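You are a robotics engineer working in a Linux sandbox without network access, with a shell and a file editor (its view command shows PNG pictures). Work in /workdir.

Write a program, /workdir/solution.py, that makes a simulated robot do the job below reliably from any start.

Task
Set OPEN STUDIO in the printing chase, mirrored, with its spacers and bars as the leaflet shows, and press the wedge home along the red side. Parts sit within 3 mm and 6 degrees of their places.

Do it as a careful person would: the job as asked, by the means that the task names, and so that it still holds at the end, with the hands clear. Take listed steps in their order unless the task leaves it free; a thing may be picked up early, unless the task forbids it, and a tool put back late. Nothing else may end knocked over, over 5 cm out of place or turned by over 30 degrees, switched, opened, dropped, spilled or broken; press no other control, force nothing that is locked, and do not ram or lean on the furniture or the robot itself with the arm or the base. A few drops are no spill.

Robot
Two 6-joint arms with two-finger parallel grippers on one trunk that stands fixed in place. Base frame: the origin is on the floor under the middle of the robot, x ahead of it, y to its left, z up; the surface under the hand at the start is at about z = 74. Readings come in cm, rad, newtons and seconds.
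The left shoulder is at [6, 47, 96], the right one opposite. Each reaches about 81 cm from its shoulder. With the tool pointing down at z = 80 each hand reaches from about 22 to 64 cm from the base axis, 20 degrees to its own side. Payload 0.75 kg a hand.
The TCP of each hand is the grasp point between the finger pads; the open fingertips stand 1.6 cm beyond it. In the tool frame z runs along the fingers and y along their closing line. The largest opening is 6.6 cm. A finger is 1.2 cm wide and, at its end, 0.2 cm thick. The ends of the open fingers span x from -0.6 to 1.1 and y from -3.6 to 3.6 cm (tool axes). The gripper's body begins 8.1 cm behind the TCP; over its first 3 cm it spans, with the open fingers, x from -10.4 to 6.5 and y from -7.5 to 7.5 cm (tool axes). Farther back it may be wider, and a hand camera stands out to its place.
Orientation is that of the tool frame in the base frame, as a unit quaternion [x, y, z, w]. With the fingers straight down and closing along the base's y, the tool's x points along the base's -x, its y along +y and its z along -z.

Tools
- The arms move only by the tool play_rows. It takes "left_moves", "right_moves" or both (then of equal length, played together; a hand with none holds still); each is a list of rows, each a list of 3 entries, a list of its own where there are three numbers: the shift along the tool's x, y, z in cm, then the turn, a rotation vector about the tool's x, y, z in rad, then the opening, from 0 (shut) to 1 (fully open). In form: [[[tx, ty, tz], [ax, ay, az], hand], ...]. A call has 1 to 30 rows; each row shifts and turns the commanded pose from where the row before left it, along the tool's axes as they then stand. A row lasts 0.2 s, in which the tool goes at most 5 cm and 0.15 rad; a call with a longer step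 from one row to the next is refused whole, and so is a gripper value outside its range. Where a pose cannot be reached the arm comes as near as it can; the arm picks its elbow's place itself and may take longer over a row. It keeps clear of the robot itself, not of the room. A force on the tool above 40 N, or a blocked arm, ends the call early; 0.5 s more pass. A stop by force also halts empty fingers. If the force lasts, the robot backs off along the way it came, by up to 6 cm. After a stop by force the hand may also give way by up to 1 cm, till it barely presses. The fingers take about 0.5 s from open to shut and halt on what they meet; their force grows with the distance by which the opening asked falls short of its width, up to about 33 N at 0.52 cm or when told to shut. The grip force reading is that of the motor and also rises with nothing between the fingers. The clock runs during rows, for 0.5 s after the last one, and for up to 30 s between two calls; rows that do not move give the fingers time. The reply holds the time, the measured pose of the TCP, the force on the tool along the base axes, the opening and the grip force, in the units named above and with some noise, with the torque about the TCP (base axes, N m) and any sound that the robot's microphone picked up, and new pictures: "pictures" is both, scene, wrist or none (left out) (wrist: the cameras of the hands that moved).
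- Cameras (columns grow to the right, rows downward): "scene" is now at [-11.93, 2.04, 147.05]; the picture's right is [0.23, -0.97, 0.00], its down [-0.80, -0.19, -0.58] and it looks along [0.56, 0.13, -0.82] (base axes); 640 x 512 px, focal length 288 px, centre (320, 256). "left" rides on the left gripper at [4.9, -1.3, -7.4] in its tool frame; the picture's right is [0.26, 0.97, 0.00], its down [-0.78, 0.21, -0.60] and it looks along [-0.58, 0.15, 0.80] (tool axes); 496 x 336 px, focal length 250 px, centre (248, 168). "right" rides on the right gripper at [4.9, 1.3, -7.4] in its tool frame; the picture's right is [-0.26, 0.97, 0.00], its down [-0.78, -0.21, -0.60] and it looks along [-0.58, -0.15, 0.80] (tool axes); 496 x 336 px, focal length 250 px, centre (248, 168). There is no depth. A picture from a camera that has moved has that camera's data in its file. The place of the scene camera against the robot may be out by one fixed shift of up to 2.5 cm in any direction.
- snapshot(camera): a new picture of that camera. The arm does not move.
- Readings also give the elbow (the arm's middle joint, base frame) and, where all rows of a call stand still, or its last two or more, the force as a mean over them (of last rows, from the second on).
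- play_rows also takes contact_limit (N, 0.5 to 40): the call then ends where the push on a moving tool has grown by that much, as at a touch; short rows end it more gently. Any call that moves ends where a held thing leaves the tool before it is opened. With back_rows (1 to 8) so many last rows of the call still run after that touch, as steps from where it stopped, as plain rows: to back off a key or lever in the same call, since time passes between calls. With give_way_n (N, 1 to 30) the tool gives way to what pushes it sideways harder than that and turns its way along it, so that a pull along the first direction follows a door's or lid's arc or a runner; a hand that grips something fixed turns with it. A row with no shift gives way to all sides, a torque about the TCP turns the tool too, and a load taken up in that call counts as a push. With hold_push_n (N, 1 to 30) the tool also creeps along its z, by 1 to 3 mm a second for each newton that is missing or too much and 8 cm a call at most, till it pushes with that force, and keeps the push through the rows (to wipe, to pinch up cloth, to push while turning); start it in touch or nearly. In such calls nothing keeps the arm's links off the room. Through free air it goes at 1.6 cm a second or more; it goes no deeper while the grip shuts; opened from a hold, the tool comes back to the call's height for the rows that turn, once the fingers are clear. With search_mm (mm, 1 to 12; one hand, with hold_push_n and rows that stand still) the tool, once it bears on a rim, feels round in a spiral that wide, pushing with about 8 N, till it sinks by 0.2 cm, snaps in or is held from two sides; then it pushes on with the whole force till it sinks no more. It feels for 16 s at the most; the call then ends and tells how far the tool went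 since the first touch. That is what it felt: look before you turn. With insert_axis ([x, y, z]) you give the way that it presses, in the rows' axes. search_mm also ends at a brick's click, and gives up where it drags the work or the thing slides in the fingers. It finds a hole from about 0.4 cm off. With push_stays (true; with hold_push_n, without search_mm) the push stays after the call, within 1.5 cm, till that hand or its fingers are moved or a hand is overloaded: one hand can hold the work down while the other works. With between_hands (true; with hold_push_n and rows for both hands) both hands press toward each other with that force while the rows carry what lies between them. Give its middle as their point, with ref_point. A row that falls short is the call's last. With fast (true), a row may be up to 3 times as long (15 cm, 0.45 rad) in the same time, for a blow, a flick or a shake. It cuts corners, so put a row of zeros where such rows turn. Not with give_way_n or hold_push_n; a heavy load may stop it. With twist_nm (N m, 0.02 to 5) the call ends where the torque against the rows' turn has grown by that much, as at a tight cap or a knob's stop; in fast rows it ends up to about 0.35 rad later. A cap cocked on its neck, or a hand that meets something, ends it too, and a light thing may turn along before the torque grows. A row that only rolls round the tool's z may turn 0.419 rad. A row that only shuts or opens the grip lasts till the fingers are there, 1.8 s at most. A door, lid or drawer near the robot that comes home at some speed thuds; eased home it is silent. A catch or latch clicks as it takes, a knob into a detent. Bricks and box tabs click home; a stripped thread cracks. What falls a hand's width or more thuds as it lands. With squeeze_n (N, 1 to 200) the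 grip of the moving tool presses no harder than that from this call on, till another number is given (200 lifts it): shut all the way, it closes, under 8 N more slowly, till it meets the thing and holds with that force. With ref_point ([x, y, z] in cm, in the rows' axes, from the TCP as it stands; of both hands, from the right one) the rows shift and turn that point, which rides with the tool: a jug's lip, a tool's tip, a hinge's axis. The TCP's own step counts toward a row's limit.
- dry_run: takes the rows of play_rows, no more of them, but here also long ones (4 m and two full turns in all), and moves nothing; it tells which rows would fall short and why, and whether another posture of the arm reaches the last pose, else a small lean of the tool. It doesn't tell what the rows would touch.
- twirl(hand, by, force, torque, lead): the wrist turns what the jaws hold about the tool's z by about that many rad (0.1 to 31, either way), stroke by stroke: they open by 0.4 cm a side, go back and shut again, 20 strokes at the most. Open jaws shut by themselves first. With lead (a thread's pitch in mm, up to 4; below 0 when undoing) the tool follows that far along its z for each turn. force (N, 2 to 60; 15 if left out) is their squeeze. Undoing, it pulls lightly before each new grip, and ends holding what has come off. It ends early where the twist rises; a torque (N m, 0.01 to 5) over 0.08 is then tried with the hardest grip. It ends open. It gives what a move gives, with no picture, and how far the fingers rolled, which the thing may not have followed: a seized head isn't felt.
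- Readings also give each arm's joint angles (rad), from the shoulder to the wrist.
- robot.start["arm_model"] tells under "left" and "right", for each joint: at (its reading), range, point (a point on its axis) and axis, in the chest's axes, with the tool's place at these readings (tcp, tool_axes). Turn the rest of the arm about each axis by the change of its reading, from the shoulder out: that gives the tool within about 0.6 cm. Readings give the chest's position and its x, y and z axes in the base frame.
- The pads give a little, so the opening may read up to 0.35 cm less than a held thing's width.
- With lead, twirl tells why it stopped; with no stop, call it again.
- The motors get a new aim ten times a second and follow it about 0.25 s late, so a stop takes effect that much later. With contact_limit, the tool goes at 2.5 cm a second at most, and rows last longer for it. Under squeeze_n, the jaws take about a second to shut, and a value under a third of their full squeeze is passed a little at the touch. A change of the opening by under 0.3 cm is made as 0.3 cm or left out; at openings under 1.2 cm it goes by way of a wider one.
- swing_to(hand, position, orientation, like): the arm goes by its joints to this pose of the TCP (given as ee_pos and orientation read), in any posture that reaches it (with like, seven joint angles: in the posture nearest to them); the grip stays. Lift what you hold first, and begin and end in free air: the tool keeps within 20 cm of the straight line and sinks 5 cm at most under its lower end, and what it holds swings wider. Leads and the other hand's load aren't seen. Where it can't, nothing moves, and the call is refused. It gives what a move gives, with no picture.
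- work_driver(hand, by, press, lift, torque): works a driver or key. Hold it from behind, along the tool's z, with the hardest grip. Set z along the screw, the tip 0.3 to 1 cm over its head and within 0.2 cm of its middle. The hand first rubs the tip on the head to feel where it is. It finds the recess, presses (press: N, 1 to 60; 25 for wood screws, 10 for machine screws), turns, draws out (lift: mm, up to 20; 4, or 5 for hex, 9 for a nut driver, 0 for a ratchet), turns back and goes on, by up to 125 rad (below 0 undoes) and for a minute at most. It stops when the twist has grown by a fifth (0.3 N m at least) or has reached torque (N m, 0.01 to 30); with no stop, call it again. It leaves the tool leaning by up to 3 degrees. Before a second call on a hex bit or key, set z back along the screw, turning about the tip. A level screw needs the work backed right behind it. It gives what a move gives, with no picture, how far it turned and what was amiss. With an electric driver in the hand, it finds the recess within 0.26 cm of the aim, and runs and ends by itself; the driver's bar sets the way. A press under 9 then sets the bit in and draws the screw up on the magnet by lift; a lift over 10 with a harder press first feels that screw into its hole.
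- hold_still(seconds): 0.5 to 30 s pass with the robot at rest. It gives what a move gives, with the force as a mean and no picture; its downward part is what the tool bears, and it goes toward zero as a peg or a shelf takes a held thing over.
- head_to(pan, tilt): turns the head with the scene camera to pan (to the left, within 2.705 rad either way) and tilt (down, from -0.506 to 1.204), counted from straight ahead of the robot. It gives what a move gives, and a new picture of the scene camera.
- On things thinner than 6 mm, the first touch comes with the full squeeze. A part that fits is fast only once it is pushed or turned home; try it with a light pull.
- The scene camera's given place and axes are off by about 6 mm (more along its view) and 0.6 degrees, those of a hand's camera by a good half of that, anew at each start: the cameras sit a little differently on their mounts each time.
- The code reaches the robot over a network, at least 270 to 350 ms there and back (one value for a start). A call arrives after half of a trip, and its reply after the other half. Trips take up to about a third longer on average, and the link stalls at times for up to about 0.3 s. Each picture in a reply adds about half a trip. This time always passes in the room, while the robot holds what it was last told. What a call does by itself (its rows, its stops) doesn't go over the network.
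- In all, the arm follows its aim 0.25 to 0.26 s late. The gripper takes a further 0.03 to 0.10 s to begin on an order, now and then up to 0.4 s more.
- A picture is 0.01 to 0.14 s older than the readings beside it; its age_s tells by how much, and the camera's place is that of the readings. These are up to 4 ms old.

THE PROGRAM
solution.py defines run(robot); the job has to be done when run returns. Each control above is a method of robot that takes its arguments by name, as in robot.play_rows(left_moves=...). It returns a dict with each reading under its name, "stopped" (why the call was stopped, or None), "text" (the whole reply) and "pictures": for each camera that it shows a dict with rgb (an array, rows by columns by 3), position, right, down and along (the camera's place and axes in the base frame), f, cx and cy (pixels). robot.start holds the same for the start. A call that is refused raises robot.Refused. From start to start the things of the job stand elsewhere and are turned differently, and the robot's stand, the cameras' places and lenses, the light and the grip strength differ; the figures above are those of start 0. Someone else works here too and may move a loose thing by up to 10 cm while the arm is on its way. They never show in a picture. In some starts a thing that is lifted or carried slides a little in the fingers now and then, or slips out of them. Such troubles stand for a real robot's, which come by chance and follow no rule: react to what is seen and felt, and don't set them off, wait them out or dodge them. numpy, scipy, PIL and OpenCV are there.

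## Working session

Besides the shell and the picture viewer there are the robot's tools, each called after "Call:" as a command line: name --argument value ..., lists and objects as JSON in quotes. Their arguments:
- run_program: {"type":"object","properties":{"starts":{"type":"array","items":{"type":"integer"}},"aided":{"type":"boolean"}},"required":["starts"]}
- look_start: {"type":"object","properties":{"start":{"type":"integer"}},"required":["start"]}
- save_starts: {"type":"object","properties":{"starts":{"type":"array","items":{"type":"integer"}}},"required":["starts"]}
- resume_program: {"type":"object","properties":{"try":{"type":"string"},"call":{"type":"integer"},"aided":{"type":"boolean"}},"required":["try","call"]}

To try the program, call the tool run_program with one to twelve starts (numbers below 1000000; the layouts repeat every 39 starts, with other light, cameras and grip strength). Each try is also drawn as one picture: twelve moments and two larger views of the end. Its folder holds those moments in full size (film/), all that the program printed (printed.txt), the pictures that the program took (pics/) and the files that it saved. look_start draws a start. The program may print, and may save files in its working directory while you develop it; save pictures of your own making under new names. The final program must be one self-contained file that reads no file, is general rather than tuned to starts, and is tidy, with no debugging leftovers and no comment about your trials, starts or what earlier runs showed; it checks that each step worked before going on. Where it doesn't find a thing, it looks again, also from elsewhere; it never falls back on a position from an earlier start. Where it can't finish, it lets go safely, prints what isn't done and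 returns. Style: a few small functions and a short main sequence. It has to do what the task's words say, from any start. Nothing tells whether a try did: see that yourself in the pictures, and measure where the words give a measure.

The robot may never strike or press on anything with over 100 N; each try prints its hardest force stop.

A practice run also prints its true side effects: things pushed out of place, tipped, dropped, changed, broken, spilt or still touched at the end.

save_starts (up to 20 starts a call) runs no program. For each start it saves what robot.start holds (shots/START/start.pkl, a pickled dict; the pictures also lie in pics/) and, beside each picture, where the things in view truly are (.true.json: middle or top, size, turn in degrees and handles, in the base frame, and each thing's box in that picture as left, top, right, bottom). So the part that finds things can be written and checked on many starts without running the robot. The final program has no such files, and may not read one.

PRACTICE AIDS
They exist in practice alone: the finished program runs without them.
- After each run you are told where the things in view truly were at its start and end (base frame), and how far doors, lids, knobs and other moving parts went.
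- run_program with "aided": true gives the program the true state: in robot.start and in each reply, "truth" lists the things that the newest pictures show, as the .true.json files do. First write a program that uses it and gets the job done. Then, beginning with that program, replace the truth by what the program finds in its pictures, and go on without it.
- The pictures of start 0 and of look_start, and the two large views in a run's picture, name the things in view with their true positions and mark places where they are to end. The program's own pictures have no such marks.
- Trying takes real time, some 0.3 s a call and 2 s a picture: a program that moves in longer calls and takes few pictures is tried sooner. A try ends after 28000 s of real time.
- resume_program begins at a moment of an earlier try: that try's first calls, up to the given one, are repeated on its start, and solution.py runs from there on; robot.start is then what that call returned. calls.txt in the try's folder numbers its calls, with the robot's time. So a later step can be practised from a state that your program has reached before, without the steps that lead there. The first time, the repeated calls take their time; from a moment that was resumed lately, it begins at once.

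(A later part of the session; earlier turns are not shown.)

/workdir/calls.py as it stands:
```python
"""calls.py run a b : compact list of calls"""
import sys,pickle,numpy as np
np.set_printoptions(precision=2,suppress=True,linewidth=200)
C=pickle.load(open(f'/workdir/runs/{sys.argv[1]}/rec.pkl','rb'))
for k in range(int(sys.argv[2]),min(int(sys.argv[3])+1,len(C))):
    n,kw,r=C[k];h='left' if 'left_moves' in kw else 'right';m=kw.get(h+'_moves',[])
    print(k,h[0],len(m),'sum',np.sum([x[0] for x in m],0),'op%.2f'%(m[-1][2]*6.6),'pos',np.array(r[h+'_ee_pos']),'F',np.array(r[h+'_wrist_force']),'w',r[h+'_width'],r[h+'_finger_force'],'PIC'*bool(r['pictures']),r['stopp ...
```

Call:
run_program --starts '[17,18,19,20,21,25,26,27,28,29,30,31]' --aided true

```text
start 17: the program ran to its end; ended at 1963 s after 807 calls; force stops 0; side effects: none; picture: runs/036_start17/film.png
truly, at the start (base frame, cm): printing chase middle [52.2, 4.0, 74.8], turned -90.0 degrees; metal spacer middle [46.2, -11.7, 75.6], turned 0.0 degrees; letter o block middle [55.9, 27.0, 76.0], turned -90.0 degrees; letter p block middle [37.5, 4.2, 75.2], turned 56.0 degrees; letter e block middle [62.8, 32.0, 75.2], turned 40.0 degrees; letter n block middle [48.6, 42.3, 75.2], turned 173.0 degrees; metal spacer middle [43.6, -22.9, 75.3], turned 139.0 degrees; spacing bar middle [58.4, -15.7, 75.6], turned -90.0 degrees; letter s block middle [39.1, 19.1, 75.2], turned -81.0 degrees; letter t block middle [54.9, 20.5, 76.0], turned 73.0 degrees; letter u block middle [48.5, 24.2, 76.0], turned -90.0 degrees; letter d block middle [42.8, 44.5, 75.2], turned -48.0 degrees; letter i block middle [67.0, 29.8, 75.2], turned 178.0 degrees; letter o block middle [48.5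, 20.5, 76.0], turned -90.0 degrees; spacing bar middle [53.9, -19.4, 75.6], turned 90.0 degrees; locking wedge middle [50.3, -15.7, 76.1], turned -90.0 degrees
truly, at the end (base frame, cm): printing chase middle [49.5, 10.4, 74.8], turned -40.0 degrees; metal spacer middle [56.7, 9.8, 75.2], turned 140.0 degrees; letter o block middle [55.0, 11.3, 75.6], turned -40.0 degrees; letter p block middle [53.0, 12.9, 75.6], turned -40.0 degrees; letter e block middle [51.2, 14.4, 75.6], turned -40.0 degrees; letter n block middle [49.3, 16.0, 75.6], turned 140.0 degrees; metal spacer middle [47.6, 17.4, 75.2], turned 140.0 degrees; spacing bar middle [47.0, 7.5, 75.6], turned -40.0 degrees; letter s block middle [53.3, 6.0, 75.6], turned 140.0 degrees; letter t block middle [51.6, 7.4, 75.6], turned -40.0 degrees; letter u block middle [49.7, 9.0, 75.6], turned -40.0 degrees; letter d block middle [47.8, 10.6, 75.6], turned -40.0 degrees; letter i block middle [46.3, 11.9, 75.6], turned 140.0 degrees; letter o block middle [44.8, 13.2, 75.6], turned 140.0 degrees; spacing bar middle [50.5, 11.7, 75.2], turned 140.0 degrees; locking wedge middle [46.3, 6.5, 76.6], turned -40.0 degrees
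 610 !trouble the wedge lies otherwise than it seemed
 651 !resync [ 0.01  0.08 -0.04 -0.   -0.03  0.02]
 691 !trouble the left hand has met something
 742 !trouble the left hand does not find the chase
Not done: could not push the chase back (the left hand does not find the chase).
calls 808 pics 178 real 2168s cpu 181s clock 1963

start 18: the program ran to its end; ended at 1505 s after 635 calls; force stops 0; side effects: none; picture: runs/036_start18/film.png
truly, at the start (base frame, cm): printing chase middle [52.2, 4.0, 74.8], turned -90.0 degrees; metal spacer middle [46.2, -11.7, 75.6], turned 0.0 degrees; letter o block middle [53.9, 25.9, 76.0], turned -128.0 degrees; letter p block middle [37.0, 6.6, 75.2], turned -27.0 degrees; letter e block middle [55.9, 20.5, 76.0], turned -90.0 degrees; letter n block middle [36.6, 40.0, 75.2], turned 10.0 degrees; metal spacer middle [39.9, -12.6, 74.8], turned -16.0 degrees; spacing bar middle [58.4, -15.7, 75.6], turned -90.0 degrees; letter s block middle [40.3, 29.3, 75.2], turned -39.0 degrees; letter t block middle [55.9, 16.8, 76.0], turned -90.0 degrees; letter u block middle [48.5, 24.2, 76.0], turned -90.0 degrees; letter d block middle [56.0, 42.4, 75.2], turned 71.0 degrees; letter i block middle [63.4, 27.8, 75.2], turned -65.0 degrees; letter o block middle [42.1, 20.1, 75.2], turned 164.0 degrees; spacing bar middle [54.3, -15.7, 75.6], turned -90.0 degrees; locking wedge middle [50.3, -15.7, 76.1], turned -90.0 degrees
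truly, at the end (base frame, cm): printing chase middle [51.3, 4.1, 74.8], turned -90.0 degrees; metal spacer middle [55.3, -1.9, 75.2], turned 90.0 degrees; letter o block middle [50.3, 9.5, 75.6], turned 90.0 degrees; letter p block middle [55.4, 3.0, 75.6], turned -90.0 degrees; letter e block middle [55.4, 5.2, 75.6], turned -90.0 degrees; letter n block middle [55.4, 7.7, 75.6], turned 90.0 degrees; metal spacer middle [55.4, 10.0, 75.2], turned 90.0 degrees; spacing bar middle [47.7, 4.2, 75.2], turned -90.0 degrees; letter s block middle [50.2, -1.7, 75.6], turned 90.0 degrees; letter t block middle [50.2, 0.6, 75.6], turned -90.0 degrees; letter u block middle [50.2, 3.0, 75.6], turned -90.0 degrees; letter d block middle [50.3, 5.5, 75.6], turned -90.0 degrees; letter i block middle [50.3, 7.5, 75.6], turned -90.0 degrees; letter o block middle [55.3, 0.4, 75.6], turned -90.0 degrees; spacing bar middle [52.8, 4.1, 75.2], turned -90.0 degrees; locking wedge middle [46.2, 4.1, 75.8], turned -90.0 degrees
calls 636 pics 125 real 1611s cpu 114s clock 1505

start 19: the program ran to its end; ended at 1337 s after 586 calls; force stops 0; side effects: fo o0 is still touched; picture: runs/036_start19/film.png
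truly, at the start (base frame, cm): printing chase middle [52.2, 9.0, 74.8], turned -90.0 degrees; metal spacer middle [46.2, -6.7, 75.6], turned 0.0 degrees; letter o block middle [55.9, 30.3, 76.0], turned 159.0 degrees; letter p block middle [40.7, 21.5, 75.2], turned 152.0 degrees; letter e block middle [55.9, 25.5, 76.0], turned -90.0 degrees; letter n block middle [39.9, 47.6, 75.2], turned 57.0 degrees; metal spacer middle [41.5, -10.1, 74.8], turned 31.0 degrees; spacing bar middle [64.6, -16.3, 75.3], turned 162.0 degrees; letter s block middle [35.5, 30.0, 75.2], turned -60.0 degrees; letter t block middle [55.9, 21.8, 76.0], turned -90.0 degrees; letter u block middle [42.1, 27.0, 75.2], turned 65.0 degrees; letter d block middle [39.5, 41.7, 75.2], turned 63.0 degrees; letter i block middle [64.7, 35.2, 75.2], turned -166.0 degrees; letter o block middle [48.5, 25.5, 76.0], turned -90.0 degrees; spacing bar middle [54.0, -14.7, 75.6], turned -90.0 degrees; locking wedge middle [50.3, -10.7, 76.1], turned -90.0 degrees
truly, at the end (base frame, cm): printing chase middle [37.0, 9.6, 74.8], turned -96.0 degrees; metal spacer middle [40.5, 3.2, 75.2], turned 84.0 degrees; letter o block middle [36.7, 15.3, 76.1], turned -96.0 degrees; letter p block middle [41.0, 7.9, 75.6], turned -96.0 degrees; letter e block middle [41.2, 10.2, 75.6], turned -96.0 degrees; letter n block middle [41.5, 12.6, 75.6], turned -97.0 degrees; metal spacer middle [41.8, 15.0, 75.3], turned -97.0 degrees; spacing bar middle [33.2, 10.0, 75.2], turned -96.0 degrees; letter t block middle [35.5, 6.1, 75.8], turned -97.0 degrees; letter u block middle [35.8, 8.5, 75.9], turned -97.0 degrees; letter d block middle [36.1, 11.0, 76.1], turned -97.0 degrees; letter i block middle [36.3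, 13.0, 76.3], turned 83.0 degrees; letter o block middle [40.7, 5.4, 75.6], turned -96.0 degrees; spacing bar middle [38.5, 9.4, 75.3], turned -97.0 degrees; locking wedge middle [30.7, 10.3, 76.3], turned -98.0 degrees; letter r block middle [48.5, 33.0, 76.0], turned -90.0 degrees
 586 !cut short None [('right hand out of reach, approached as far as the arm can', 'row 4 (row 4: joint 2 at 
 586 !trouble the right arm was stopped: out of reach
 586 !trouble the right arm cannot reach along its way
Not done: could not set the wedge, part 15 of 15 (the right arm cannot reach along its way).
Not done: could not push the chase back (the right arm cannot reach along its way).
Not done: could not move the hands clear (the right arm cannot reach along its way).
calls 587 pics 104 real 1430s cpu 85s clock 1337

start 20: the program ran to its end; ended at 2003 s after 866 calls; force stops 0; side effects: none; picture: runs/036_start20/film.png
truly, at the start (base frame, cm): printing chase middle [57.2, 9.0, 74.8], turned -90.0 degrees; metal spacer middle [51.4, -2.5, 75.6], turned 31.0 degrees; letter o block middle [71.1, 35.9, 75.2], turned 157.0 degrees; letter p block middle [53.5, 21.9, 76.0], turned -90.0 degrees; letter e block middle [60.9, 25.5, 76.0], turned -90.0 degrees; letter n block middle [42.7, 41.2, 75.2], turned -97.0 degrees; metal spacer middle [50.8, -7.9, 75.6], turned 103.0 degrees; spacing bar middle [63.4, -10.7, 75.6], turned -90.0 degrees; letter s block middle [40.4, 26.3, 75.2], turned 67.0 degrees; letter t block middle [60.9, 21.8, 76.0], turned -90.0 degrees; letter u block middle [53.5, 29.2, 76.0], turned -90.0 degrees; letter d block middle [58.1, 46.3, 75.2], turned 96.0 degrees; letter i block middle [60.9, 28.6, 76.0], turned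 -90.0 degrees; letter o block middle [47.0, 25.3, 75.2], turned 148.0 degrees; spacing bar middle [59.3, -10.7, 75.6], turned -90.0 degrees; locking wedge middle [55.4, -15.2, 75.5], turned 84.0 degrees
truly, at the end (base frame, cm): printing chase middle [56.6, 8.7, 74.8], turned -90.0 degrees; metal spacer middle [60.7, 2.7, 75.2], turned 90.0 degrees; letter o block middle [55.6, 14.1, 75.6], turned 90.0 degrees; letter p block middle [60.7, 7.6, 75.6], turned -90.0 degrees; letter e block middle [60.7, 9.8, 75.6], turned -90.0 degrees; letter n block middle [60.7, 12.3, 75.6], turned 90.0 degrees; metal spacer middle [60.7, 14.6, 75.2], turned 90.0 degrees; spacing bar middle [53.1, 8.6, 75.2], turned 90.0 degrees; letter s block middle [55.6, 2.9, 75.6], turned 90.0 degrees; letter t block middle [55.6, 5.2, 75.6], turned -90.0 degrees; letter u block middle [55.6, 7.6, 75.6], turned -90.0 degrees; letter d block middle [55.6, 10.1, 75.6], turned -90.0 degrees; letter i block middle [55.6, 12.1, 75.6], turned 90.0 degrees; letter o block middle [60.7, 5.0, 75.6], turned -90.0 degrees; spacing bar middle [58.2, 8.6, 75.2], turned -90.0 degrees; locking wedge middle [51.5, 8.7, 75.8], turned -90.0 degrees
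 446 !earlier I#10 2 [ 0.34 -0.07  0.4   0.01  0.52 -0.02]
 457 !trouble the I does not sit in the fingers as it should
 471 !earlier D#13 0 [-12.58  -2.21  -0.37   0.    -0.    -1.54]
 473 !trouble the I is not where it was
 660 !earlier O#12 0 [-0.15 -0.87  0.07  0.    0.    0.01]
calls 867 pics 157 real 2326s cpu 185s clock 2002

start 21: the program ran to its end; ended at 1634 s after 696 calls; force stops 0; side effects: none; picture: runs/036_start21/film.png
truly, at the start (base frame, cm): printing chase middle [52.2, 4.0, 74.8], turned -90.0 degrees; metal spacer middle [45.1, -7.8, 75.6], turned 18.0 degrees; letter o block middle [61.8, 31.1, 75.2], turned -179.0 degrees; letter p block middle [37.3, 4.2, 75.2], turned 83.0 degrees; letter e block middle [55.9, 20.5, 76.0], turned -90.0 degrees; letter n block middle [57.7, 44.4, 75.2], turned 46.0 degrees; metal spacer middle [42.7, -18.6, 74.9], turned 45.0 degrees; spacing bar middle [58.4, -15.7, 75.6], turned -90.0 degrees; letter s block middle [37.5, 30.7, 75.2], turned -148.0 degrees; letter t block middle [55.9, 16.8, 76.0], turned -90.0 degrees; letter u block middle [42.2, 24.1, 75.2], turned 47.0 degrees; letter d block middle [39.7, 40.3, 75.2], turned -54.0 degrees; letter i block middle [67.1, 30.9, 75.2], turned -153.0 degrees; letter o block middle [48.5, 20.5, 76.0], turned -90.0 degrees; spacing bar middle [54.3, -15.7, 75.6], turned -90.0 degrees; locking wedge middle [50.3, -15.7, 76.1], turned -90.0 degrees
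truly, at the end (base frame, cm): printing chase middle [51.9, 3.3, 74.8], turned -90.0 degrees; metal spacer middle [56.0, -2.6, 75.2], turned 90.0 degrees; letter o block middle [56.0, -0.3, 75.6], turned 90.0 degrees; letter p block middle [55.9, 2.3, 75.6], turned -90.0 degrees; letter e block middle [55.9, 4.5, 75.6], turned -90.0 degrees; letter n block middle [55.9, 7.0, 75.6], turned -90.0 degrees; metal spacer middle [55.9, 9.3, 75.2], turned 90.0 degrees; spacing bar middle [48.3, 3.4, 75.2], turned -90.0 degrees; letter s block middle [50.9, -2.4, 75.6], turned -90.0 degrees; letter t block middle [50.9, -0.2, 75.6], turned -90.0 degrees; letter u block middle [50.8, 2.2, 75.6], turned -90.0 degrees; letter d block middle [50.8, 4.8, 75.6], turned -90.0 degrees; letter i block middle [50.8, 6.8, 75.6], turned 90.0 degrees; letter o block middle [50.8, 8.8, 75.6], turned 90.0 degrees; spacing bar middle [53.4, 3.4, 75.2], turned -90.0 degrees; locking wedge middle [46.7, 3.3, 75.8], turned -90.0 degrees
 608 !trouble the right hand has met something
 610 !resync [ 0.    0.01  0.01 -0.   -0.01  0.  ]
calls 697 pics 129 real 1784s cpu 122s clock 1634

start 25: the program ran to its end; ended at 1661 s after 736 calls; force stops 1, the hardest at 40 N; side effects: none; picture: runs/036_start25/film.png
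truly, at the start (base frame, cm): printing chase middle [52.2, 4.0, 74.8], turned -90.0 degrees; metal spacer middle [45.5, -9.3, 75.6], turned -91.0 degrees; letter o block middle [56.8, 24.4, 76.0], turned 93.0 degrees; letter p block middle [37.5, 10.2, 75.2], turned -98.0 degrees; letter e block middle [55.9, 20.5, 76.0], turned -90.0 degrees; letter n block middle [46.8, 43.3, 75.2], turned 146.0 degrees; metal spacer middle [43.9, -25.1, 74.8], turned -113.0 degrees; spacing bar middle [56.3, -25.5, 74.8], turned -1.0 degrees; letter s block middle [33.1, 20.0, 75.2], turned 106.0 degrees; letter t block middle [55.9, 16.9, 76.0], turned -90.0 degrees; letter u block middle [48.5, 24.2, 76.0], turned -90.0 degrees; letter d block middle [48.3, 35.3, 76.0], turned -90.0 degrees; letter i block middle [67.1, 33.2, 75.2], turned 117.0 degrees; letter o block middle [42.4, 21.1, 75.2], turned -87.0 degrees; spacing bar middle [54.3, -15.7, 75.6], turned -90.0 degrees; locking wedge middle [50.3, -15.7, 76.1], turned -90.0 degrees
truly, at the end (base frame, cm): printing chase middle [52.0, 2.3, 74.8], turned -90.0 degrees; metal spacer middle [56.0, 8.2, 75.2], turned 90.0 degrees; letter o block middle [56.1, -1.4, 75.6], turned 90.0 degrees; letter p block middle [56.1, 1.2, 75.6], turned -90.0 degrees; letter e block middle [56.0, 3.4, 75.6], turned -90.0 degrees; letter n block middle [56.0, 5.9, 75.6], turned -90.0 degrees; metal spacer middle [56.1, -3.7, 75.2], turned -90.0 degrees; spacing bar middle [48.4, 2.3, 75.2], turned -90.0 degrees; letter s block middle [51.0, -3.5, 75.6], turned -90.0 degrees; letter t block middle [51.0, -1.2, 75.6], turned -90.0 degrees; letter u block middle [51.0, 1.2, 75.6], turned -90.0 degrees; letter d block middle [50.9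, 3.7, 75.6], turned -90.0 degrees; letter i block middle [50.9, 5.7, 75.6], turned 90.0 degrees; letter o block middle [50.9, 7.7, 75.6], turned -90.0 degrees; spacing bar middle [53.5, 2.2, 75.2], turned -90.0 degrees; locking wedge middle [46.9, 2.3, 75.8], turned -90.0 degrees
 287 !earlier spacer#20 0 [-0.51 -0.36  0.89 -0.04  0.05  0.03]
 298 !trouble the fingers missed the spacer
 304 !trouble no room for the fingers beside the spacer
 688 !cut short stopped in row 7 (right hand): the force on the tool passed its limit at 40 N (the readings ar
 693 !resync [ 0.    0.   -0.03  0.    0.01  0.  ]
calls 737 pics 127 real 1832s cpu 153s clock 1661

start 26: the program ran to its end; ended at 1490 s after 600 calls; force stops 0; side effects: none; picture: runs/036_start26/film.png
truly, at the start (base frame, cm): printing chase middle [52.2, 4.0, 74.8], turned -90.0 degrees; metal spacer middle [46.2, -11.7, 75.6], turned 0.0 degrees; letter o block middle [63.5, 33.4, 75.2], turned 93.0 degrees; letter p block middle [48.5, 16.9, 76.0], turned -90.0 degrees; letter e block middle [55.9, 20.5, 76.0], turned -90.0 degrees; letter n block middle [52.2, 43.7, 75.2], turned 105.0 degrees; metal spacer middle [42.2, -21.1, 74.9], turned 163.0 degrees; spacing bar middle [58.4, -15.7, 75.6], turned -90.0 degrees; letter s block middle [48.5, 31.7, 76.0], turned -90.0 degrees; letter t block middle [55.9, 16.8, 76.0], turned -90.0 degrees; letter u block middle [48.5, 24.2, 76.0], turned -90.0 degrees; letter d block middle [40.5, 35.8, 75.2], turned -111.0 degrees; letter i block middle [62.9, 28.6, 75.2], turned 178.0 degrees; letter o block middle [42.1, 23.5, 75.2], turned -23.0 degrees; spacing bar middle [54.3, -15.7, 75.6], turned -90.0 degrees; locking wedge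 middle [50.3, -15.7, 76.1], turned -90.0 degrees
truly, at the end (base frame, cm): printing chase middle [53.2, 3.0, 74.8], turned -89.0 degrees; metal spacer middle [56.7, -3.0, 75.2], turned 91.0 degrees; letter o block middle [63.5, 33.4, 75.2], turned 93.0 degrees; letter p block middle [56.5, 1.9, 75.6], turned -88.0 degrees; letter e block middle [56.4, 4.2, 75.6], turned -88.0 degrees; letter n block middle [56.3, 6.6, 75.6], turned -88.0 degrees; metal spacer middle [56.1, 8.9, 75.2], turned 92.0 degrees; spacing bar middle [58.4, -15.7, 75.6], turned -90.0 degrees; letter s block middle [51.5, -2.5, 75.6], turned 89.0 degrees; letter t block middle [51.4, -0.2, 75.6], turned -90.0 degrees; letter u block middle [51.3, 2.3, 75.6], turned -87.0 degrees; letter d block middle [50.6, 4.8, 75.6], turned -86.0 degrees; letter i block middle [49.0, 7.2, 75.0], turned -89.0 degrees; letter o block middle [56.6, -0.6, 75.6], turned 91.0 degrees; spacing bar middle [53.9, 3.0, 75.2], turned -87.0 degrees; locking wedge middle [50.3, -15.7, 76.1], turned -90.0 degrees
 483 !earlier I#8 2 [-0.1  -0.05  0.05 -0.   -0.   -0.  ]
 489 !trouble no hand reaches there
Not done: could not set the I, part 12 of 15 (no hand reaches there).
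 494 !trouble no room for the fingers beside the I
 509 !trouble the fingers missed the I
calls 601 pics 104 real 1774s cpu 322s clock 1490

start 27: the program ran to its end; ended at 1436 s after 627 calls; force stops 1, the hardest at 40 N; side effects: none; picture: runs/036_start27/film.png
truly, at the start (base frame, cm): printing chase middle [52.2, 4.0, 74.8], turned -90.0 degrees; metal spacer middle [46.2, -11.7, 75.6], turned 0.0 degrees; letter o block middle [55.9, 27.0, 76.0], turned -90.0 degrees; letter p block middle [47.4, 15.9, 76.0], turned -92.0 degrees; letter e block middle [66.3, 30.5, 75.2], turned -1.0 degrees; letter n block middle [55.8, 42.8, 75.2], turned -87.0 degrees; metal spacer middle [32.7, -11.2, 74.8], turned -51.0 degrees; spacing bar middle [58.4, -15.7, 75.6], turned -90.0 degrees; letter s block middle [35.0, 21.9, 75.2], turned -94.0 degrees; letter t block middle [55.9, 16.8, 76.0], turned -90.0 degrees; letter u block middle [48.5, 24.2, 76.0], turned -90.0 degrees; letter d block middle [38.4, 37.4, 75.2], turned -147.0 degrees; letter i block middle [55.9, 23.6, 76.0], turned -90.0 degrees; letter o block middle [48.5, 20.5, 76.0], turned -90.0 degrees; spacing bar middle [54.3, -15.7, 75.6], turned -90.0 degrees; locking wedge middle [50.3, -15.7, 76.1], turned -90.0 degrees
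truly, at the end (base frame, cm): printing chase middle [51.9, 2.4, 74.8], turned -90.0 degrees; metal spacer middle [56.0, -3.6, 75.2], turned 90.0 degrees; letter o block middle [50.9, 7.8, 75.6], turned 90.0 degrees; letter p block middle [56.0, 1.2, 75.6], turned -90.0 degrees; letter e block middle [56.0, 3.5, 75.6], turned -90.0 degrees; letter n block middle [56.0, 6.0, 75.6], turned 90.0 degrees; metal spacer middle [56.0, 8.3, 75.2], turned 90.0 degrees; spacing bar middle [48.3, 2.4, 75.2], turned -90.0 degrees; letter s block middle [50.9, -3.3, 75.6], turned 90.0 degrees; letter t block middle [50.9, -1.1, 75.6], turned -90.0 degrees; letter u block middle [50.9, 1.3, 75.6], turned -90.0 degrees; letter d block middle [50.9, 3.9, 75.6], turned -90.0 degrees; letter i block middle [50.9, 5.8, 75.6], turned -90.0 degrees; letter o block middle [56.0, -1.3, 75.6], turned 90.0 degrees; spacing bar middle [53.4, 2.3, 75.2], turned -90.0 degrees; locking wedge middle [46.8, 2.4, 75.8], turned -90.0 degrees
 224 !trouble the spacer is not where it was
 576 !cut short stopped in row 8 (right hand): the force on the tool passed its limit at 40 N (the readings ar
calls 628 pics 108 real 1582s cpu 93s clock 1436

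start 28: the program ran to its end; ended at 1310 s after 547 calls; force stops 0; side effects: none; picture: runs/036_start28/film.png
truly, at the start (base frame, cm): printing chase middle [42.2, 9.0, 74.8], turned -90.0 degrees; metal spacer middle [34.0, -4.3, 75.5], turned 66.0 degrees; letter o block middle [55.3, 35.7, 75.2], turned -52.0 degrees; letter p block middle [31.7, 22.3, 75.2], turned -86.0 degrees; letter e block middle [45.9, 25.5, 76.0], turned -90.0 degrees; letter n block middle [25.9, 41.4, 75.2], turned -171.0 degrees; metal spacer middle [30.3, -14.7, 74.8], turned -44.0 degrees; spacing bar middle [55.4, -16.6, 75.3], turned -16.0 degrees; letter s block middle [22.4, 31.5, 75.2], turned -110.0 degrees; letter t block middle [45.9, 21.8, 76.0], turned -90.0 degrees; letter u block middle [38.5, 29.2, 76.0], turned -90.0 degrees; letter d block middle [42.1, 42.9, 75.8], turned 63.0 degrees; letter i block middle [45.9, 28.6, 76.0], turned -90.0 degrees; letter o block middle [38.5, 25.5, 76.0], turned -90.0 degrees; spacing bar middle [44.3, -10.7, 75.6], turned -90.0 degrees; locking wedge middle [40.3, -10.7, 76.1], turned -90.0 degrees
truly, at the end (base frame, cm): printing chase middle [42.2, 9.3, 74.8], turned -92.0 degrees; metal spacer middle [46.1, 3.3, 75.2], turned 89.0 degrees; letter o block middle [41.3, 14.8, 75.6], turned 89.0 degrees; letter p block middle [46.2, 8.1, 75.6], turned -91.0 degrees; letter e block middle [46.3, 10.4, 75.6], turned -91.0 degrees; letter n block middle [46.4, 12.8, 75.6], turned 89.0 degrees; metal spacer middle [46.4, 15.2, 75.2], turned -91.0 degrees; spacing bar middle [43.7, 9.2, 75.2], turned 89.0 degrees; letter s block middle [41.0, 3.6, 75.6], turned -91.0 degrees; letter t block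 middle [41.1, 5.9, 75.6], turned -91.0 degrees; letter u block middle [41.1, 8.3, 75.6], turned -91.0 degrees; letter d block middle [41.2, 10.8, 75.6], turned -91.0 degrees; letter i block middle [41.2, 12.8, 75.6], turned 89.0 degrees; letter o block middle [46.2, 5.6, 75.6], turned -91.0 degrees; spacing bar middle [38.6, 9.4, 75.2], turned -91.0 degrees; locking wedge middle [37.1, 9.5, 75.8], turned -91.0 degrees
calls 548 pics 109 real 1396s cpu 97s clock 1310

start 29: the program ran to its end; ended at 1675 s after 748 calls; force stops 0; side effects: none; picture: runs/036_start29/film.png
truly, at the start (base frame, cm): printing chase middle [57.2, 4.0, 74.8], turned -90.0 degrees; metal spacer middle [51.2, -11.7, 75.6], turned 0.0 degrees; letter o block middle [59.3, 16.8, 76.0], turned -89.0 degrees; letter p block middle [50.3, 16.5, 76.0], turned -71.0 degrees; letter e block middle [60.9, 20.5, 76.0], turned -90.0 degrees; letter n block middle [49.6, 38.2, 75.7], turned -118.0 degrees; metal spacer middle [46.0, -13.2, 74.8], turned 67.0 degrees; spacing bar middle [63.4, -15.7, 75.6], turned -90.0 degrees; letter s block middle [39.9, 23.6, 75.2], turned -57.0 degrees; letter t block middle [70.3, 29.6, 75.2], turned -103.0 degrees; letter u block middle [53.5, 24.2, 76.0], turned -90.0 degrees; letter d block middle [53.3, 44.0, 75.2], turned 71.0 degrees; letter i block middle [60.7, 24.9, 76.0], turned -33.0 degrees; letter o block middle [47.7, 24.1, 75.2], turned -25.0 degrees; spacing bar middle [59.3, -15.7, 75.6], turned -90.0 degrees; locking wedge middle [55.3, -15.7, 76.1], turned -90.0 degrees
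truly, at the end (base frame, cm): printing chase middle [55.5, 3.2, 74.8], turned -89.0 degrees; metal spacer middle [59.5, 9.2, 75.2], turned 91.0 degrees; letter o block middle [54.4, 8.6, 75.6], turned -89.0 degrees; letter p block middle [59.6, 2.2, 75.6], turned -89.0 degrees; letter e block middle [59.6, 4.4, 75.6], turned -89.0 degrees; letter n block middle [59.5, 6.9, 75.6], turned 91.0 degrees; metal spacer middle [59.7, -2.7, 75.2], turned 91.0 degrees; spacing bar middle [51.9, 3.2, 75.2], turned -89.0 degrees; letter s block middle [54.6, -2.6, 75.6], turned 91.0 degrees; letter t block middle [54.5, -0.3, 75.6], turned -89.0 degrees; letter u block middle [54.5, 2.1, 75.6], turned -89.0 degrees; letter d block middle [54.5, 4.6, 75.6], turned -89.0 degrees; letter i block middle [54.4, 6.6, 75.6], turned -89.0 degrees; letter o block middle [59.6, -0.4, 75.6], turned -89.0 degrees; spacing bar middle [57.0, 3.2, 75.2], turned -89.0 degrees; locking wedge middle [50.4, 3.1, 75.8], turned -89.0 degrees
 317 !cut short stopped in row 4 (right hand): the held thing left the tool; the commanded pose is now the mea
 317 !trouble the right arm was stopped: stopped in row 4 (right hand): the held thing left the tool; the comm
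 317 !dropped bar#18 (60.35,-16.20,79.07 y90.0 t0.3)
 324 !trouble the right hand has met something
 325 !resync [ 0.01 -0.01 -0.02 -0.    0.   -0.  ]
 718 !resync [ 0.    0.05 -0.04  0.   -0.01  0.01]
calls 749 pics 120 real 1812s cpu 99s clock 1675

start 30: the program ran to its end; ended at 1388 s after 576 calls; force stops 0; side effects: none; picture: runs/036_start30/film.png
truly, at the start (base frame, cm): printing chase middle [52.1, 4.6, 74.8], turned -90.0 degrees; metal spacer middle [45.2, -12.4, 75.6], turned 143.0 degrees; letter o block middle [62.5, 30.0, 75.2], turned 4.0 degrees; letter p block middle [38.1, 7.4, 75.2], turned -39.0 degrees; letter e block middle [55.9, 20.5, 76.0], turned -90.0 degrees; letter n block middle [58.9, 40.9, 75.2], turned -86.0 degrees; metal spacer middle [40.8, -24.5, 74.8], turned -102.0 degrees; spacing bar middle [58.4, -15.7, 75.6], turned -90.0 degrees; letter s block middle [34.6, 21.0, 75.2], turned 18.0 degrees; letter t block middle [55.9, 16.9, 76.0], turned -90.0 degrees; letter u block middle [48.5, 24.2, 76.0], turned -90.0 degrees; letter d block middle [40.0, 40.8, 75.2], turned -71.0 degrees; letter i block middle [57.4, 26.6, 76.0], turned -19.0 degrees; letter o block middle [42.7, 20.6, 75.6], turned 140.0 degrees; spacing bar middle [54.3, -15.7, 75.6], turned -90.0 degrees; locking wedge middle [50.3, -15.7, 76.1], turned -90.0 degrees
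truly, at the end (base frame, cm): printing chase middle [50.4, 3.5, 74.8], turned -90.0 degrees; metal spacer middle [54.6, -2.4, 75.2], turned 91.0 degrees; letter o block middle [49.4, 8.9, 75.6], turned -89.0 degrees; letter p block middle [54.5, 2.4, 75.6], turned -89.0 degrees; letter e block middle [54.5, 4.6, 75.6], turned -89.0 degrees; letter n block middle [54.5, 7.1, 75.6], turned -89.0 degrees; metal spacer middle [54.5, 9.4, 75.2], turned 91.0 degrees; spacing bar middle [46.9, 3.5, 75.2], turned -89.0 degrees; letter s block middle [49.5, -2.3, 75.6], turned -89.0 degrees; letter t block middle [49.5, 0.0, 75.6], turned -89.0 degrees; letter u block middle [49.4, 2.4, 75.6], turned -89.0 degrees; letter d block middle [49.4, 4.9, 75.6], turned -89.0 degrees; letter i block middle [49.4, 6.9, 75.6], turned -89.0 degrees; letter o block middle [54.6, -0.2, 75.6], turned -89.0 degrees; spacing bar middle [52.0, 3.4, 75.2], turned -89.0 degrees; locking wedge middle [45.3, 3.5, 75.8], turned -89.0 degrees
  53 !trouble the P is not where it was
 335 !resync [-0.    0.03 -0.01  0.    0.01  0.01]
 339 !trouble the left hand has met something
calls 577 pics 111 real 1516s cpu 106s clock 1388

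start 31: the program ran to its end; ended at 1618 s after 715 calls; force stops 1, the hardest at 40 N; side effects: none; picture: runs/036_start31/film.png
truly, at the start (base frame, cm): printing chase middle [57.4, 9.0, 74.8], turned -88.0 degrees; metal spacer middle [51.2, -6.7, 75.6], turned 0.0 degrees; letter o block middle [71.0, 38.2, 75.2], turned 131.0 degrees; letter p block middle [41.8, 16.2, 75.2], turned -58.0 degrees; letter e block middle [62.7, 31.9, 76.0], turned -84.0 degrees; letter n block middle [44.3, 42.9, 75.2], turned 172.0 degrees; metal spacer middle [44.9, -14.5, 74.8], turned -99.0 degrees; spacing bar middle [63.4, -10.7, 75.6], turned -90.0 degrees; letter s block middle [41.1, 24.2, 75.2], turned -88.0 degrees; letter t block middle [60.9, 21.8, 76.0], turned -90.0 degrees; letter u block middle [53.5, 29.2, 76.0], turned -90.0 degrees; letter d block middle [60.8, 46.7, 75.2], turned -22.0 degrees; letter i block middle [60.9, 28.6, 76.0], turned -90.0 degrees; letter o block middle [53.5, 25.5, 76.0], turned -90.0 degrees; spacing bar middle [59.3, -10.7, 75.6], turned -90.0 degrees; locking wedge middle [45.4, -19.8, 75.2], turned -179.0 degrees
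truly, at the end (base frame, cm): printing chase middle [55.9, 8.9, 74.8], turned -89.0 degrees; metal spacer middle [59.8, 14.9, 75.2], turned 92.0 degrees; letter o block middle [54.7, 14.3, 75.6], turned 92.0 degrees; letter p block middle [60.0, 7.8, 75.6], turned -88.0 degrees; letter e block middle [59.9, 10.1, 75.6], turned -88.0 degrees; letter n block middle [59.9, 12.6, 75.6], turned -88.0 degrees; metal spacer middle [60.1, 3.0, 75.2], turned -88.0 degrees; spacing bar middle [52.3, 8.8, 75.2], turned -88.0 degrees; letter s block middle [55.0, 3.1, 75.6], turned 92.0 degrees; letter t block middle [55.0, 5.4, 75.6], turned -88.0 degrees; letter u block middle [54.9, 7.8, 75.6], turned -88.0 degrees; letter d block middle [54.8, 10.3, 75.6], turned -88.0 degrees; letter i block middle [54.8, 12.3, 75.6], turned -88.0 degrees; letter o block middle [60.1, 5.3, 75.6], turned 92.0 degrees; spacing bar middle [57.4, 8.9, 75.2], turned -88.0 degrees; locking wedge middle [50.8, 8.8, 75.8], turned -88.0 degrees
 142 !cut short stopped in row 1 (right hand): the force on the tool passed its limit at 40 N (the readings ar
 146 !resync [-0.01 -0.03 -0.   -0.01  0.    0.01]
 301 !trouble the spacer cannot be set with this grip
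calls 716 pics 124 real 1812s cpu 101s clock 1618
```

```bash
cd /workdir; grep '!' runs/036_start17/log.txt | awk '$1>=520' | cut -c1-175; echo; grep '!' runs/036_start19/log.txt | awk '$1>=440' | cut -c1-175
```

```text
 538 !examine I#13 0.81 0.82 [-0.03  0.03  0.09 -0.    0.03 -0.01]
 538 !set I#13 left 1.95 [-0.09 -0.38  0.05 -0.   -0.    0.  ] True true(-0.1,-0.4,0.1 y1 t0) ch[37.0, 4.3]-91
 562 !examine O#6 0.82 0.82 [ 0.03  0.04  0.11  0.02 -0.02  0.01]
 562 !set O#6 left 1.35 [-0.09 -0.68  0.07  0.    0.   -0.01] True true(-0.1,-0.6,0.1 y0 t0) ch[37.0, 4.3]-91
 595 !examine bar#19 0.91 0.92 [ 0.02  0.05  0.05 -0.01  0.02 -0.  ]
 595 !set bar#19 right 2.79 [ 0.06 -1.18  0.04 -0.   -0.   -0.01] True true(0.1,-1.2,0.0 y0 t0) ch[37.0, 4.3]-91
 607 !pushed bar#19 [-0.08 -0.13 -0.   -0.    0.    0.  ] True true(-0.0,-0.1,0.0 y0 t0) ch[37.0, 4.3]-91
 607 !handover (49.69,-14.81,76.70 y101.2 t46.0) right 1.93 (5.25,0.00,1.89 y180.0 t165.0) (43.00,-11.51,78.50 y-128.3 t55.0)
 610 !trouble the wedge lies otherwise than it seemed
 637 !examine wedge#20 0.85 0.89 [ 0.07 -0.04  0.19  0.01 -0.06  0.  ]
 637 !set wedge#20 right 0.80 [ 0.   -0.16  0.11  0.    0.   -0.01] True true(-0.0,-0.2,0.2 y0 t0) ch[37.0, 4.3]-91
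 644 !press 12 (-1.16,-4.66,2.66 y179.9 t162.6) [-4.5, -8.1, 12.7]
 645 !heard snap
 645 !press 20 (-1.50,-3.80,1.67 y179.5 t162.1) [-4.7, -10.8, 16.2]
 651 !resync [ 0.01  0.08 -0.04 -0.   -0.03  0.02]
 653 !examine wedge#20 0.60 0.63 [ 0.05 -0.04  0.17  0.03 -0.01 -0.01]
 653 !pressed [ 0.02 -0.2   0.04 -0.    0.   -0.  ] False true(-0.1,-0.2,0.1 y0 t0) ch[34.7, 5.1]-71
 657 !chase (34.93,5.39,74.81 y-70.8 t0.1) (52.04,4.36,74.79 y-89.7 t0.1)
 672 !heard pop
 682 !chase (49.63,10.69,74.79 y-39.6 t0.1) (52.04,4.36,74.79 y-89.7 t0.1)
 691 !trouble the left hand has met something
 694 !chase (49.76,10.76,74.79 y-39.5 t0.1) (52.04,4.36,74.79 y-89.7 t0.1)
 707 !chase (49.55,10.86,74.79 y-39.3 t0.1) (52.04,4.36,74.79 y-89.7 t0.1)
 742 !trouble the left hand does not find the chase
 763 !trouble the left hand does not find the chase
 784 !trouble the left hand does not find the chase
 805 !trouble the left hand does not find the chase

 467 !examine I#9 0.75 0.78 [ 0.    0.02  0.14 -0.01  0.02 -0.01]
 467 !set I#9 left 2.30 [-0.1  -0.14  0.07  0.   -0.   -0.01] True true(-0.1,-0.1,0.1 y0 t0) ch[36.0, 8.6]-91
 499 !examine O#8 0.80 0.81 [ 0.06  0.05  0.05  0.04 -0.03 -0.01]
 499 !set O#8 left 2.00 [-0.13 -0.2   0.07 -0.    0.    0.01] True true(-0.1,-0.2,0.1 y1 t0) ch[36.0, 8.6]-91
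 531 !examine bar#20 0.96 0.94 [ 0.01 -0.01  0.06  0.01 -0.01  0.  ]
 531 !set bar#20 right 3.76 [ 0.1  -1.2   0.05  0.    0.   -0.  ] True true(0.1,-1.1,0.0 y0 t0) ch[36.0, 8.6]-91
 543 !pushed bar#20 [-0.03 -0.13 -0.01  0.    0.    0.  ] True true(-0.0,-0.1,0.0 y0 t0) ch[36.0, 8.6]-91
 572 !examine wedge#17 0.94 1.00 [-0.03  0.01  0.13  0.    0.   -0.01]
 572 !set wedge#17 right 1.10 [-0.02 -0.14  0.08  0.    0.    0.01] True true(0.1,-0.1,0.2 y0 t0) ch[36.0, 8.6]-91
 579 !press 12 (-1.81,-4.45,2.74 y-179.9 t155.0) [-5.4, -11.3, 12.3]
 580 !press 20 (-2.89,-3.35,1.52 y180.0 t154.0) [-4.0, -12.5, 17.8]
 581 !press 30 (-4.60,-2.83,1.58 y-179.7 t152.2) [-8.1, -21.6, 28.3]
 586 !cut short None [('right hand out of reach, approached as far as the arm can', 'row 4 (row 4: joint 2 at its end (1 is at the shoulder); short by 0.7 cm and 0.0 rad)')]
 586 !trouble the right arm was stopped: out of reach
 586 !trouble the right arm cannot reach along its way
 586 !trouble the right arm cannot reach along its way
 586 !trouble the right arm cannot reach along its way
 586 !trouble the right arm cannot reach along its way
 586 !trouble the right arm cannot reach along its way
 586 !trouble the right arm cannot reach along its way
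 586 !trouble the right arm cannot reach along its way
 586 !trouble the right arm cannot reach along its way
 586 !trouble the right arm cannot reach along its way
 586 !trouble the right arm cannot reach along its way
 586 !trouble the right arm cannot reach along its way
 586 !trouble the right arm cannot reach along its way
 586 !trouble the right arm cannot reach along its way
 586 !trouble the right arm cannot reach along its way
 586 !trouble the right arm cannot reach along its way
 586 !trouble the right arm cannot reach along its way
 586 !trouble the right arm cannot reach along its way
 586 !trouble the right arm cannot reach along its way
 586 !trouble the right arm cannot reach along its way
 586 !trouble the right arm cannot reach along its way
 586 !trouble the right arm cannot reach along its way
 586 !trouble the right arm cannot reach along its way
 586 !trouble the right arm cannot reach along its way
 586 !trouble the right arm cannot reach along its way
 586 !trouble the right arm cannot reach along its way
 586 !trouble the right arm cannot reach along its way
 586 !trouble the right arm cannot reach along its way
 586 !trouble the right arm cannot reach along its way
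 586 !trouble the right arm cannot reach along its way
 586 !trouble the right arm cannot reach along its way
 586 !trouble the right arm cannot reach along its way
 586 !trouble the right arm cannot reach along its way
 586 !trouble the right arm cannot reach along its way
```

```bash
cd /workdir && for d in runs/030_* runs/036_*; do echo -n "${d#runs/} "; grep -E '!press |!heard|!set wedge' $d/log.txt | sed -E 's/^ *[0-9]+ //; s/!set wedge#[0-9]+ (.).*/\1/; s/!press //; s/!heard //; s/ y-?[0-9.]+ t/ t/' | tr '\n' ' '; echo; done | cut -c1-230; python3 calls.py 036_start19 573 586 | cut -c1-150;  python3 calls.py 036_start27 568 580 | cut -c1-150
```

```text
030_start10 r snap 12 (0.16,-4.88,2.43 t179.5) [-5.2, 8.6, 12.6] 
030_start11 r 12 (-0.20,-5.06,2.49 t172.1) [-2.0, -4.9, 14.6] snap 20 (-0.48,-4.84,2.47 t171.5) [-8.6, -14.8, 21.0] 
030_start12 r snap 12 (-0.17,-5.03,2.52 t172.4) [-0.4, -4.5, 12.3] 
030_start13 r 12 (-0.16,-5.15,2.60 t172.3) [-0.8, -4.1, 13.6] snap 20 (-0.31,-5.06,2.40 t171.9) [-4.4, -10.2, 20.4] 
030_start14 
030_start15 r snap 12 (-0.07,-5.11,2.37 t179.5) [-2.7, -5.8, 13.3] 
030_start16 l snap 12 (-0.16,-5.21,2.26 t179.6) [-2.5, 3.3, 13.5] 
030_start4 l 12 (0.00,-5.06,2.39 t180.0) [-1.8, 4.5, 14.5] snap 20 (-0.04,-5.05,2.34 t179.9) [-1.8, 5.4, 20.2] 
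030_start5 r 12 (-0.74,-4.84,2.49 t171.4) [-6.2, -13.5, 15.5] snap 20 (-0.94,-4.73,2.44 t171.1) [-9.2, -16.5, 21.3] 
030_start7 r snap 12 (0.12,-4.95,2.33 t179.6) [-5.2, 8.6, 12.5] 
030_start8 snap r 
030_start9 l l snap 12 (-0.10,-5.08,2.32 t179.8) [-5.6, 8.8, 13.0] 
036_start17 r 12 (-1.16,-4.66,2.66 t162.6) [-4.5, -8.1, 12.7] snap 20 (-1.50,-3.80,1.67 t162.1) [-4.7, -10.8, 16.2] pop 
036_start18 r 12 (-0.20,-5.17,2.56 t172.1) [-6.6, -10.4, 14.2] snap 20 (-0.39,-4.93,2.42 t171.7) [-6.7, -11.9, 21.3] 
036_start19 r 12 (-1.81,-4.45,2.74 t155.0) [-5.4, -11.3, 12.3] 20 (-2.89,-3.35,1.52 t154.0) [-4.0, -12.5, 17.8] 30 (-4.60,-2.83,1.58 t152.2) [-8.1, -21.6, 28.3] 
036_start20 l 12 (0.08,-5.06,2.39 t179.7) [-2.5, 2.7, 15.7] snap 20 (0.05,-5.08,2.34 t179.7) [-5.5, 8.0, 22.1] 
036_start21 r 12 (-0.45,-4.86,2.64 t171.7) [-5.9, -11.5, 14.0] snap 20 (-0.71,-4.85,2.55 t171.4) [-5.6, -15.9, 20.2] 
036_start25 r 12 (-0.21,-4.99,2.61 t172.1) [-5.4, -12.3, 13.1] 20 (-0.16,-5.01,2.50 t172.3) [-5.8, -13.9, 20.4] snap 30 (-0.80,-4.55,2.49 t171.1) [1.2, 2.4, -0.3] 
036_start26 
036_start27 r 12 (-0.08,-5.08,2.53 t172.1) [-2.4, -6.3, 15.4] 20 (-0.13,-5.05,2.59 t172.0) [-6.9, -15.5, 20.4] snap 30 (-0.58,-4.76,2.49 t171.3) [-2.2, -5.1, -0.1] 
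036_start28 r snap 12 (-0.07,-5.16,2.34 t179.8) [-3.3, 3.3, 13.2] 
036_start29 r 12 (-1.13,-4.75,2.62 t163.1) [-5.2, -8.9, 11.8] snap 20 (-1.77,-4.35,2.62 t162.0) [-5.5, -10.2, 19.5] 
036_start30 r 12 (-0.72,-4.77,2.63 t171.4) [-6.2, -11.7, 12.2] snap 20 (-0.94,-4.66,2.58 t171.0) [-6.5, -14.0, 20.7] 
036_start31 l snap 12 (-0.08,-5.01,2.31 t179.8) [-2.9, 5.4, 14.8] 
573 r 17 sum [-4.86  2.41  4.23] op6.60 pos [30.41  8.75 82.72] F [-3.1 -6.1  0.7] w 6.6 0.0    
574 r 1 sum [0 0 0] op6.60 pos [30.42  8.76 82.73] F [-3.9 -7.2  1.3] w 6.6 0.0 PIC   
575 r 2 sum [-0. -0.  0.] op0.00 pos [30.36  8.84 82.76] F [-2.5 -4.9  1. ] w 0.0 23.4    
576 r 6 sum [-1.04 -1.    3.34] op0.00 pos [30.14  8.44 79.37] F [-2.7 -6.9  1. ] w 0.0 23.6    
577 r 2 sum [ 0.99  0.55 -1.34] op0.00 pos [30.16  8.7  79.66] F [-2.  -4.4 -3. ] w 0.0 23.3    
578 r 7 sum [-0.69 -0.06  0.57] op0.00 pos [29.83  8.74 78.94] F [ 3.5 10.3 -3.2] w 0.0 23.8    
579 r 8 sum [0. 0. 0.] op0.00 pos [30.48 10.27 78.84] F [ -5.4 -11.3  12.3] w 0.0 23.1    {'hold_push_n': 12}
580 r 8 sum [0. 0. 0.] op0.00 pos [31.54 11.38 77.76] F [ -4.  -12.5  17.8] w 0.0 22.9    {'hold_push_n': 20}
581 r 8 sum [0. 0. 0.] op0.00 pos [32.06 13.04 77.73] F [ -8.1 -21.6  28.3] w 0.0 23.3    {'hold_push_n': 30}
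582 r 8 sum [0. 0. 0.] op0.00 pos [31.37 11.73 77.77] F [ 5.6 11.9  8.3] w 0.0 23.5    {'hold_push_n': 1}
583 r 8 sum [ 4.75  2.07 -1.55] op0.00 pos [32.11 13.82 77.79] F [ 4.8  8.7 -3.5] w 0.0 23.8    
584 r 8 sum [1.47 0.62 1.79] op6.60 pos [30.23 17.09 77.63] F [-1.8  6.9 -0.4] w 6.53 0.1    
585 r 1 sum [0 0 0] op6.60 pos [30.24 17.06 77.63] F [-0.9  9.7 -1.1] w 6.53 0.1 PIC   
586 r 30 sum [ 1.6  -8.82 -6.93] op6.60 pos [30.51 18.1  77.25] F [-7.3 -9.9  3.7] w 6.56 0.1   {'right hand out of reach, approached as far as the ar
568 r 2 sum [0. 0. 0.] op0.00 pos [31.4   3.33 82.5 ] F [ 3.2  6.6 -2.6] w 0.0 23.9    
569 r 6 sum [0.72 0.61 4.66] op0.00 pos [31.39  3.45 79.63] F [ 1.8 -0.1  1. ] w 0.0 24.4    
570 r 2 sum [-0.21 -0.3  -0.78] op0.00 pos [31.4   3.42 79.31] F [ 3.9  7.5 -1.5] w 0.0 23.9    
571 r 2 sum [-0.32 -0.13 -0.35] op0.00 pos [31.39  3.42 79.41] F [-2.5 -4.2 -2.3] w 0.0 24.6    
572 r 2 sum [-0.06 -0.01  0.  ] op0.00 pos [31.45  3.49 79.52] F [-2.2 -5.6 -0.4] w 0.0 24.6    
573 r 3 sum [0.76 0.39 2.12] op0.00 pos [31.43  3.49 78.72] F [ 0.  -0.4  4.6] w 0.0 23.7    
574 r 8 sum [0. 0. 0.] op0.00 pos [31.51  3.53 78.68] F [-2.4 -6.3 15.4] w 0.0 23.9    {'hold_push_n': 12}
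575 r 8 sum [0. 0. 0.] op0.00 pos [31.53  3.55 78.67] F [ -6.9 -15.5  20.4] w 0.0 24.4    {'hold_push_n': 20}
576 r 8 sum [0. 0. 0.] op0.00 pos [31.83  3.96 78.62] F [-2.2 -5.1 -0.1] w 0.0 0.0  stopped in row 8 (right hand): the force on the tool passed its li
577 r 8 sum [0. 0. 0.] op0.00 pos [31.84  4.05 78.62] F [-4.7 -9.6  6. ] w 0.0 0.0    {'hold_push_n': 1}
578 r 5 sum [-2.1  -0.2  -6.32] op0.00 pos [32.    4.52 82.97] F [ 0.1  0.3 -4. ] w 0.0 0.0    
579 r 4 sum [-1.03 -0.16 -3.26] op6.60 pos [32.14  4.93 86.45] F [ 0.5 -0.7 -3.8] w 6.6 0.0    
580 r 1 sum [0 0 0] op6.60 pos [32.14  4.95 86.5 ] F [ 0.4  0.6 -3.2] w 6.6 0.0 PIC   
```

```bash
cd /workdir && for s in 17 18 29 31; do echo "== $s"; n=$(grep '!pressed' runs/036_start$s/log.txt | tail -1 | cut -c1-4); awk -v n=$n '$1>n' runs/036_start$s/log.txt | grep -E 'shove|!chase|!heard|!trouble|!resync' | head -18 | cut -c1-110; done; sed -n '/shape of the hand/,$p' src/p2_shapes.py
```

```text
== 17
== 18
== 29
== 31
# ---------------------------------------------------------------- shape of the hand

OPENING, TIP, TIP_MIDDLE = 6.6, 1.585, 0.35     # widest gap; z of the fingertips and x of their middle
FROM_TIPS = shift(-TIP_MIDDLE, 0, -TIP)         # the hand's pose as seen from between its fingertips


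def finger_section(rise):
    """Corners of a finger's cross-section at a height over its tip; y counts from its inner face."""
    inner, outer = 0.092 * rise, 0.21 + 0.428 * min(rise, 6)
    back, front = -0.14 - 0.344 * rise, 0.84 + 0.204 * rise
    return [(x, y, TIP - rise) for x in (back, front) for y in (inner, outer)]


def both_fingers(points, width):
    points = np.array(points, float) + Y * width / 2
    return points, points * (1, -1, 1)


def fingertip_shape():
    """The outline that the open fingertips show to their own camera."""
    (back, _, front, outer), (back_up, _, _, outer_up) = finger_section(0), finger_section(3)
    left, right = both_fingers([back_up, back, back, front, outer, outer_up], OPENING)
    ends = np.r_[left[::-1], right].reshape(-1, 2, 3)
    return Shape((2, 8, 4), "light", [(a, b, -Z, Z, -1) for a, b in ends], [(Z * 9, Z * 10)])


@functools.lru_cache(64)
def hand_balls(width):
    """Balls (x, y, z, radius) that fill the hand: fingers, rails, bracket, camera and wrist."""
    corners = np.array([finger_section(rise) for rise in (0, 0.4, 0.8, 1.3, 2, 2.8, 3.7, 4.7, 6, 7.5, 9)])
    finger = np.r_[corners.reshape(-1, 3), (corners[:, :2] + corners[:, 2:]).reshape(-1, 3) / 2]
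    fingers = np.vstack(both_fingers(finger, width))
    body = [(grid((-2.4, 0.4), np.linspace(-6.2, 6.2, 7), (-9.5, -11.5)), 1.8),
            (grid((-8.6, -6.6, -4.6), (-0.8, 0.8), (-9.7, -12)), 2.1),
            (grid((3, 5), (-1.8, 0, 1.8), (-9.2, -11.5)), 2.0),
            (grid((0,), (0,), (-14, -17, -20)), 4.5)]
    return np.vstack([np.c_[points, np.full(len(points), size)] for points, size in [(fingers, 0)] + body])


FINGERTIPS = fingertip_shape()
HAND_CORNERS = np.r_[grid((-2.4, 0.4), (-6.2, 6.2), (-9.5,)), grid((-8.6, 5), (-1.5, 1.5), (-9.4,))]
HAND = Shape((1, 1, 1), "dark", boxes=[(ball[:3] - ball[3] - 0.8, ball[:3] + ball[3] + 0.8) for ball in hand_balls(3)])awk: fatal: cannot open file `$1>n' for reading: No such file or directory
awk: fatal: cannot open file `$1>n' for reading: No such file or directory
awk: fatal: cannot open file `$1>n' for reading: No such file or directory
awk: fatal: cannot open file `$1>n' for reading: No such file or directory
```

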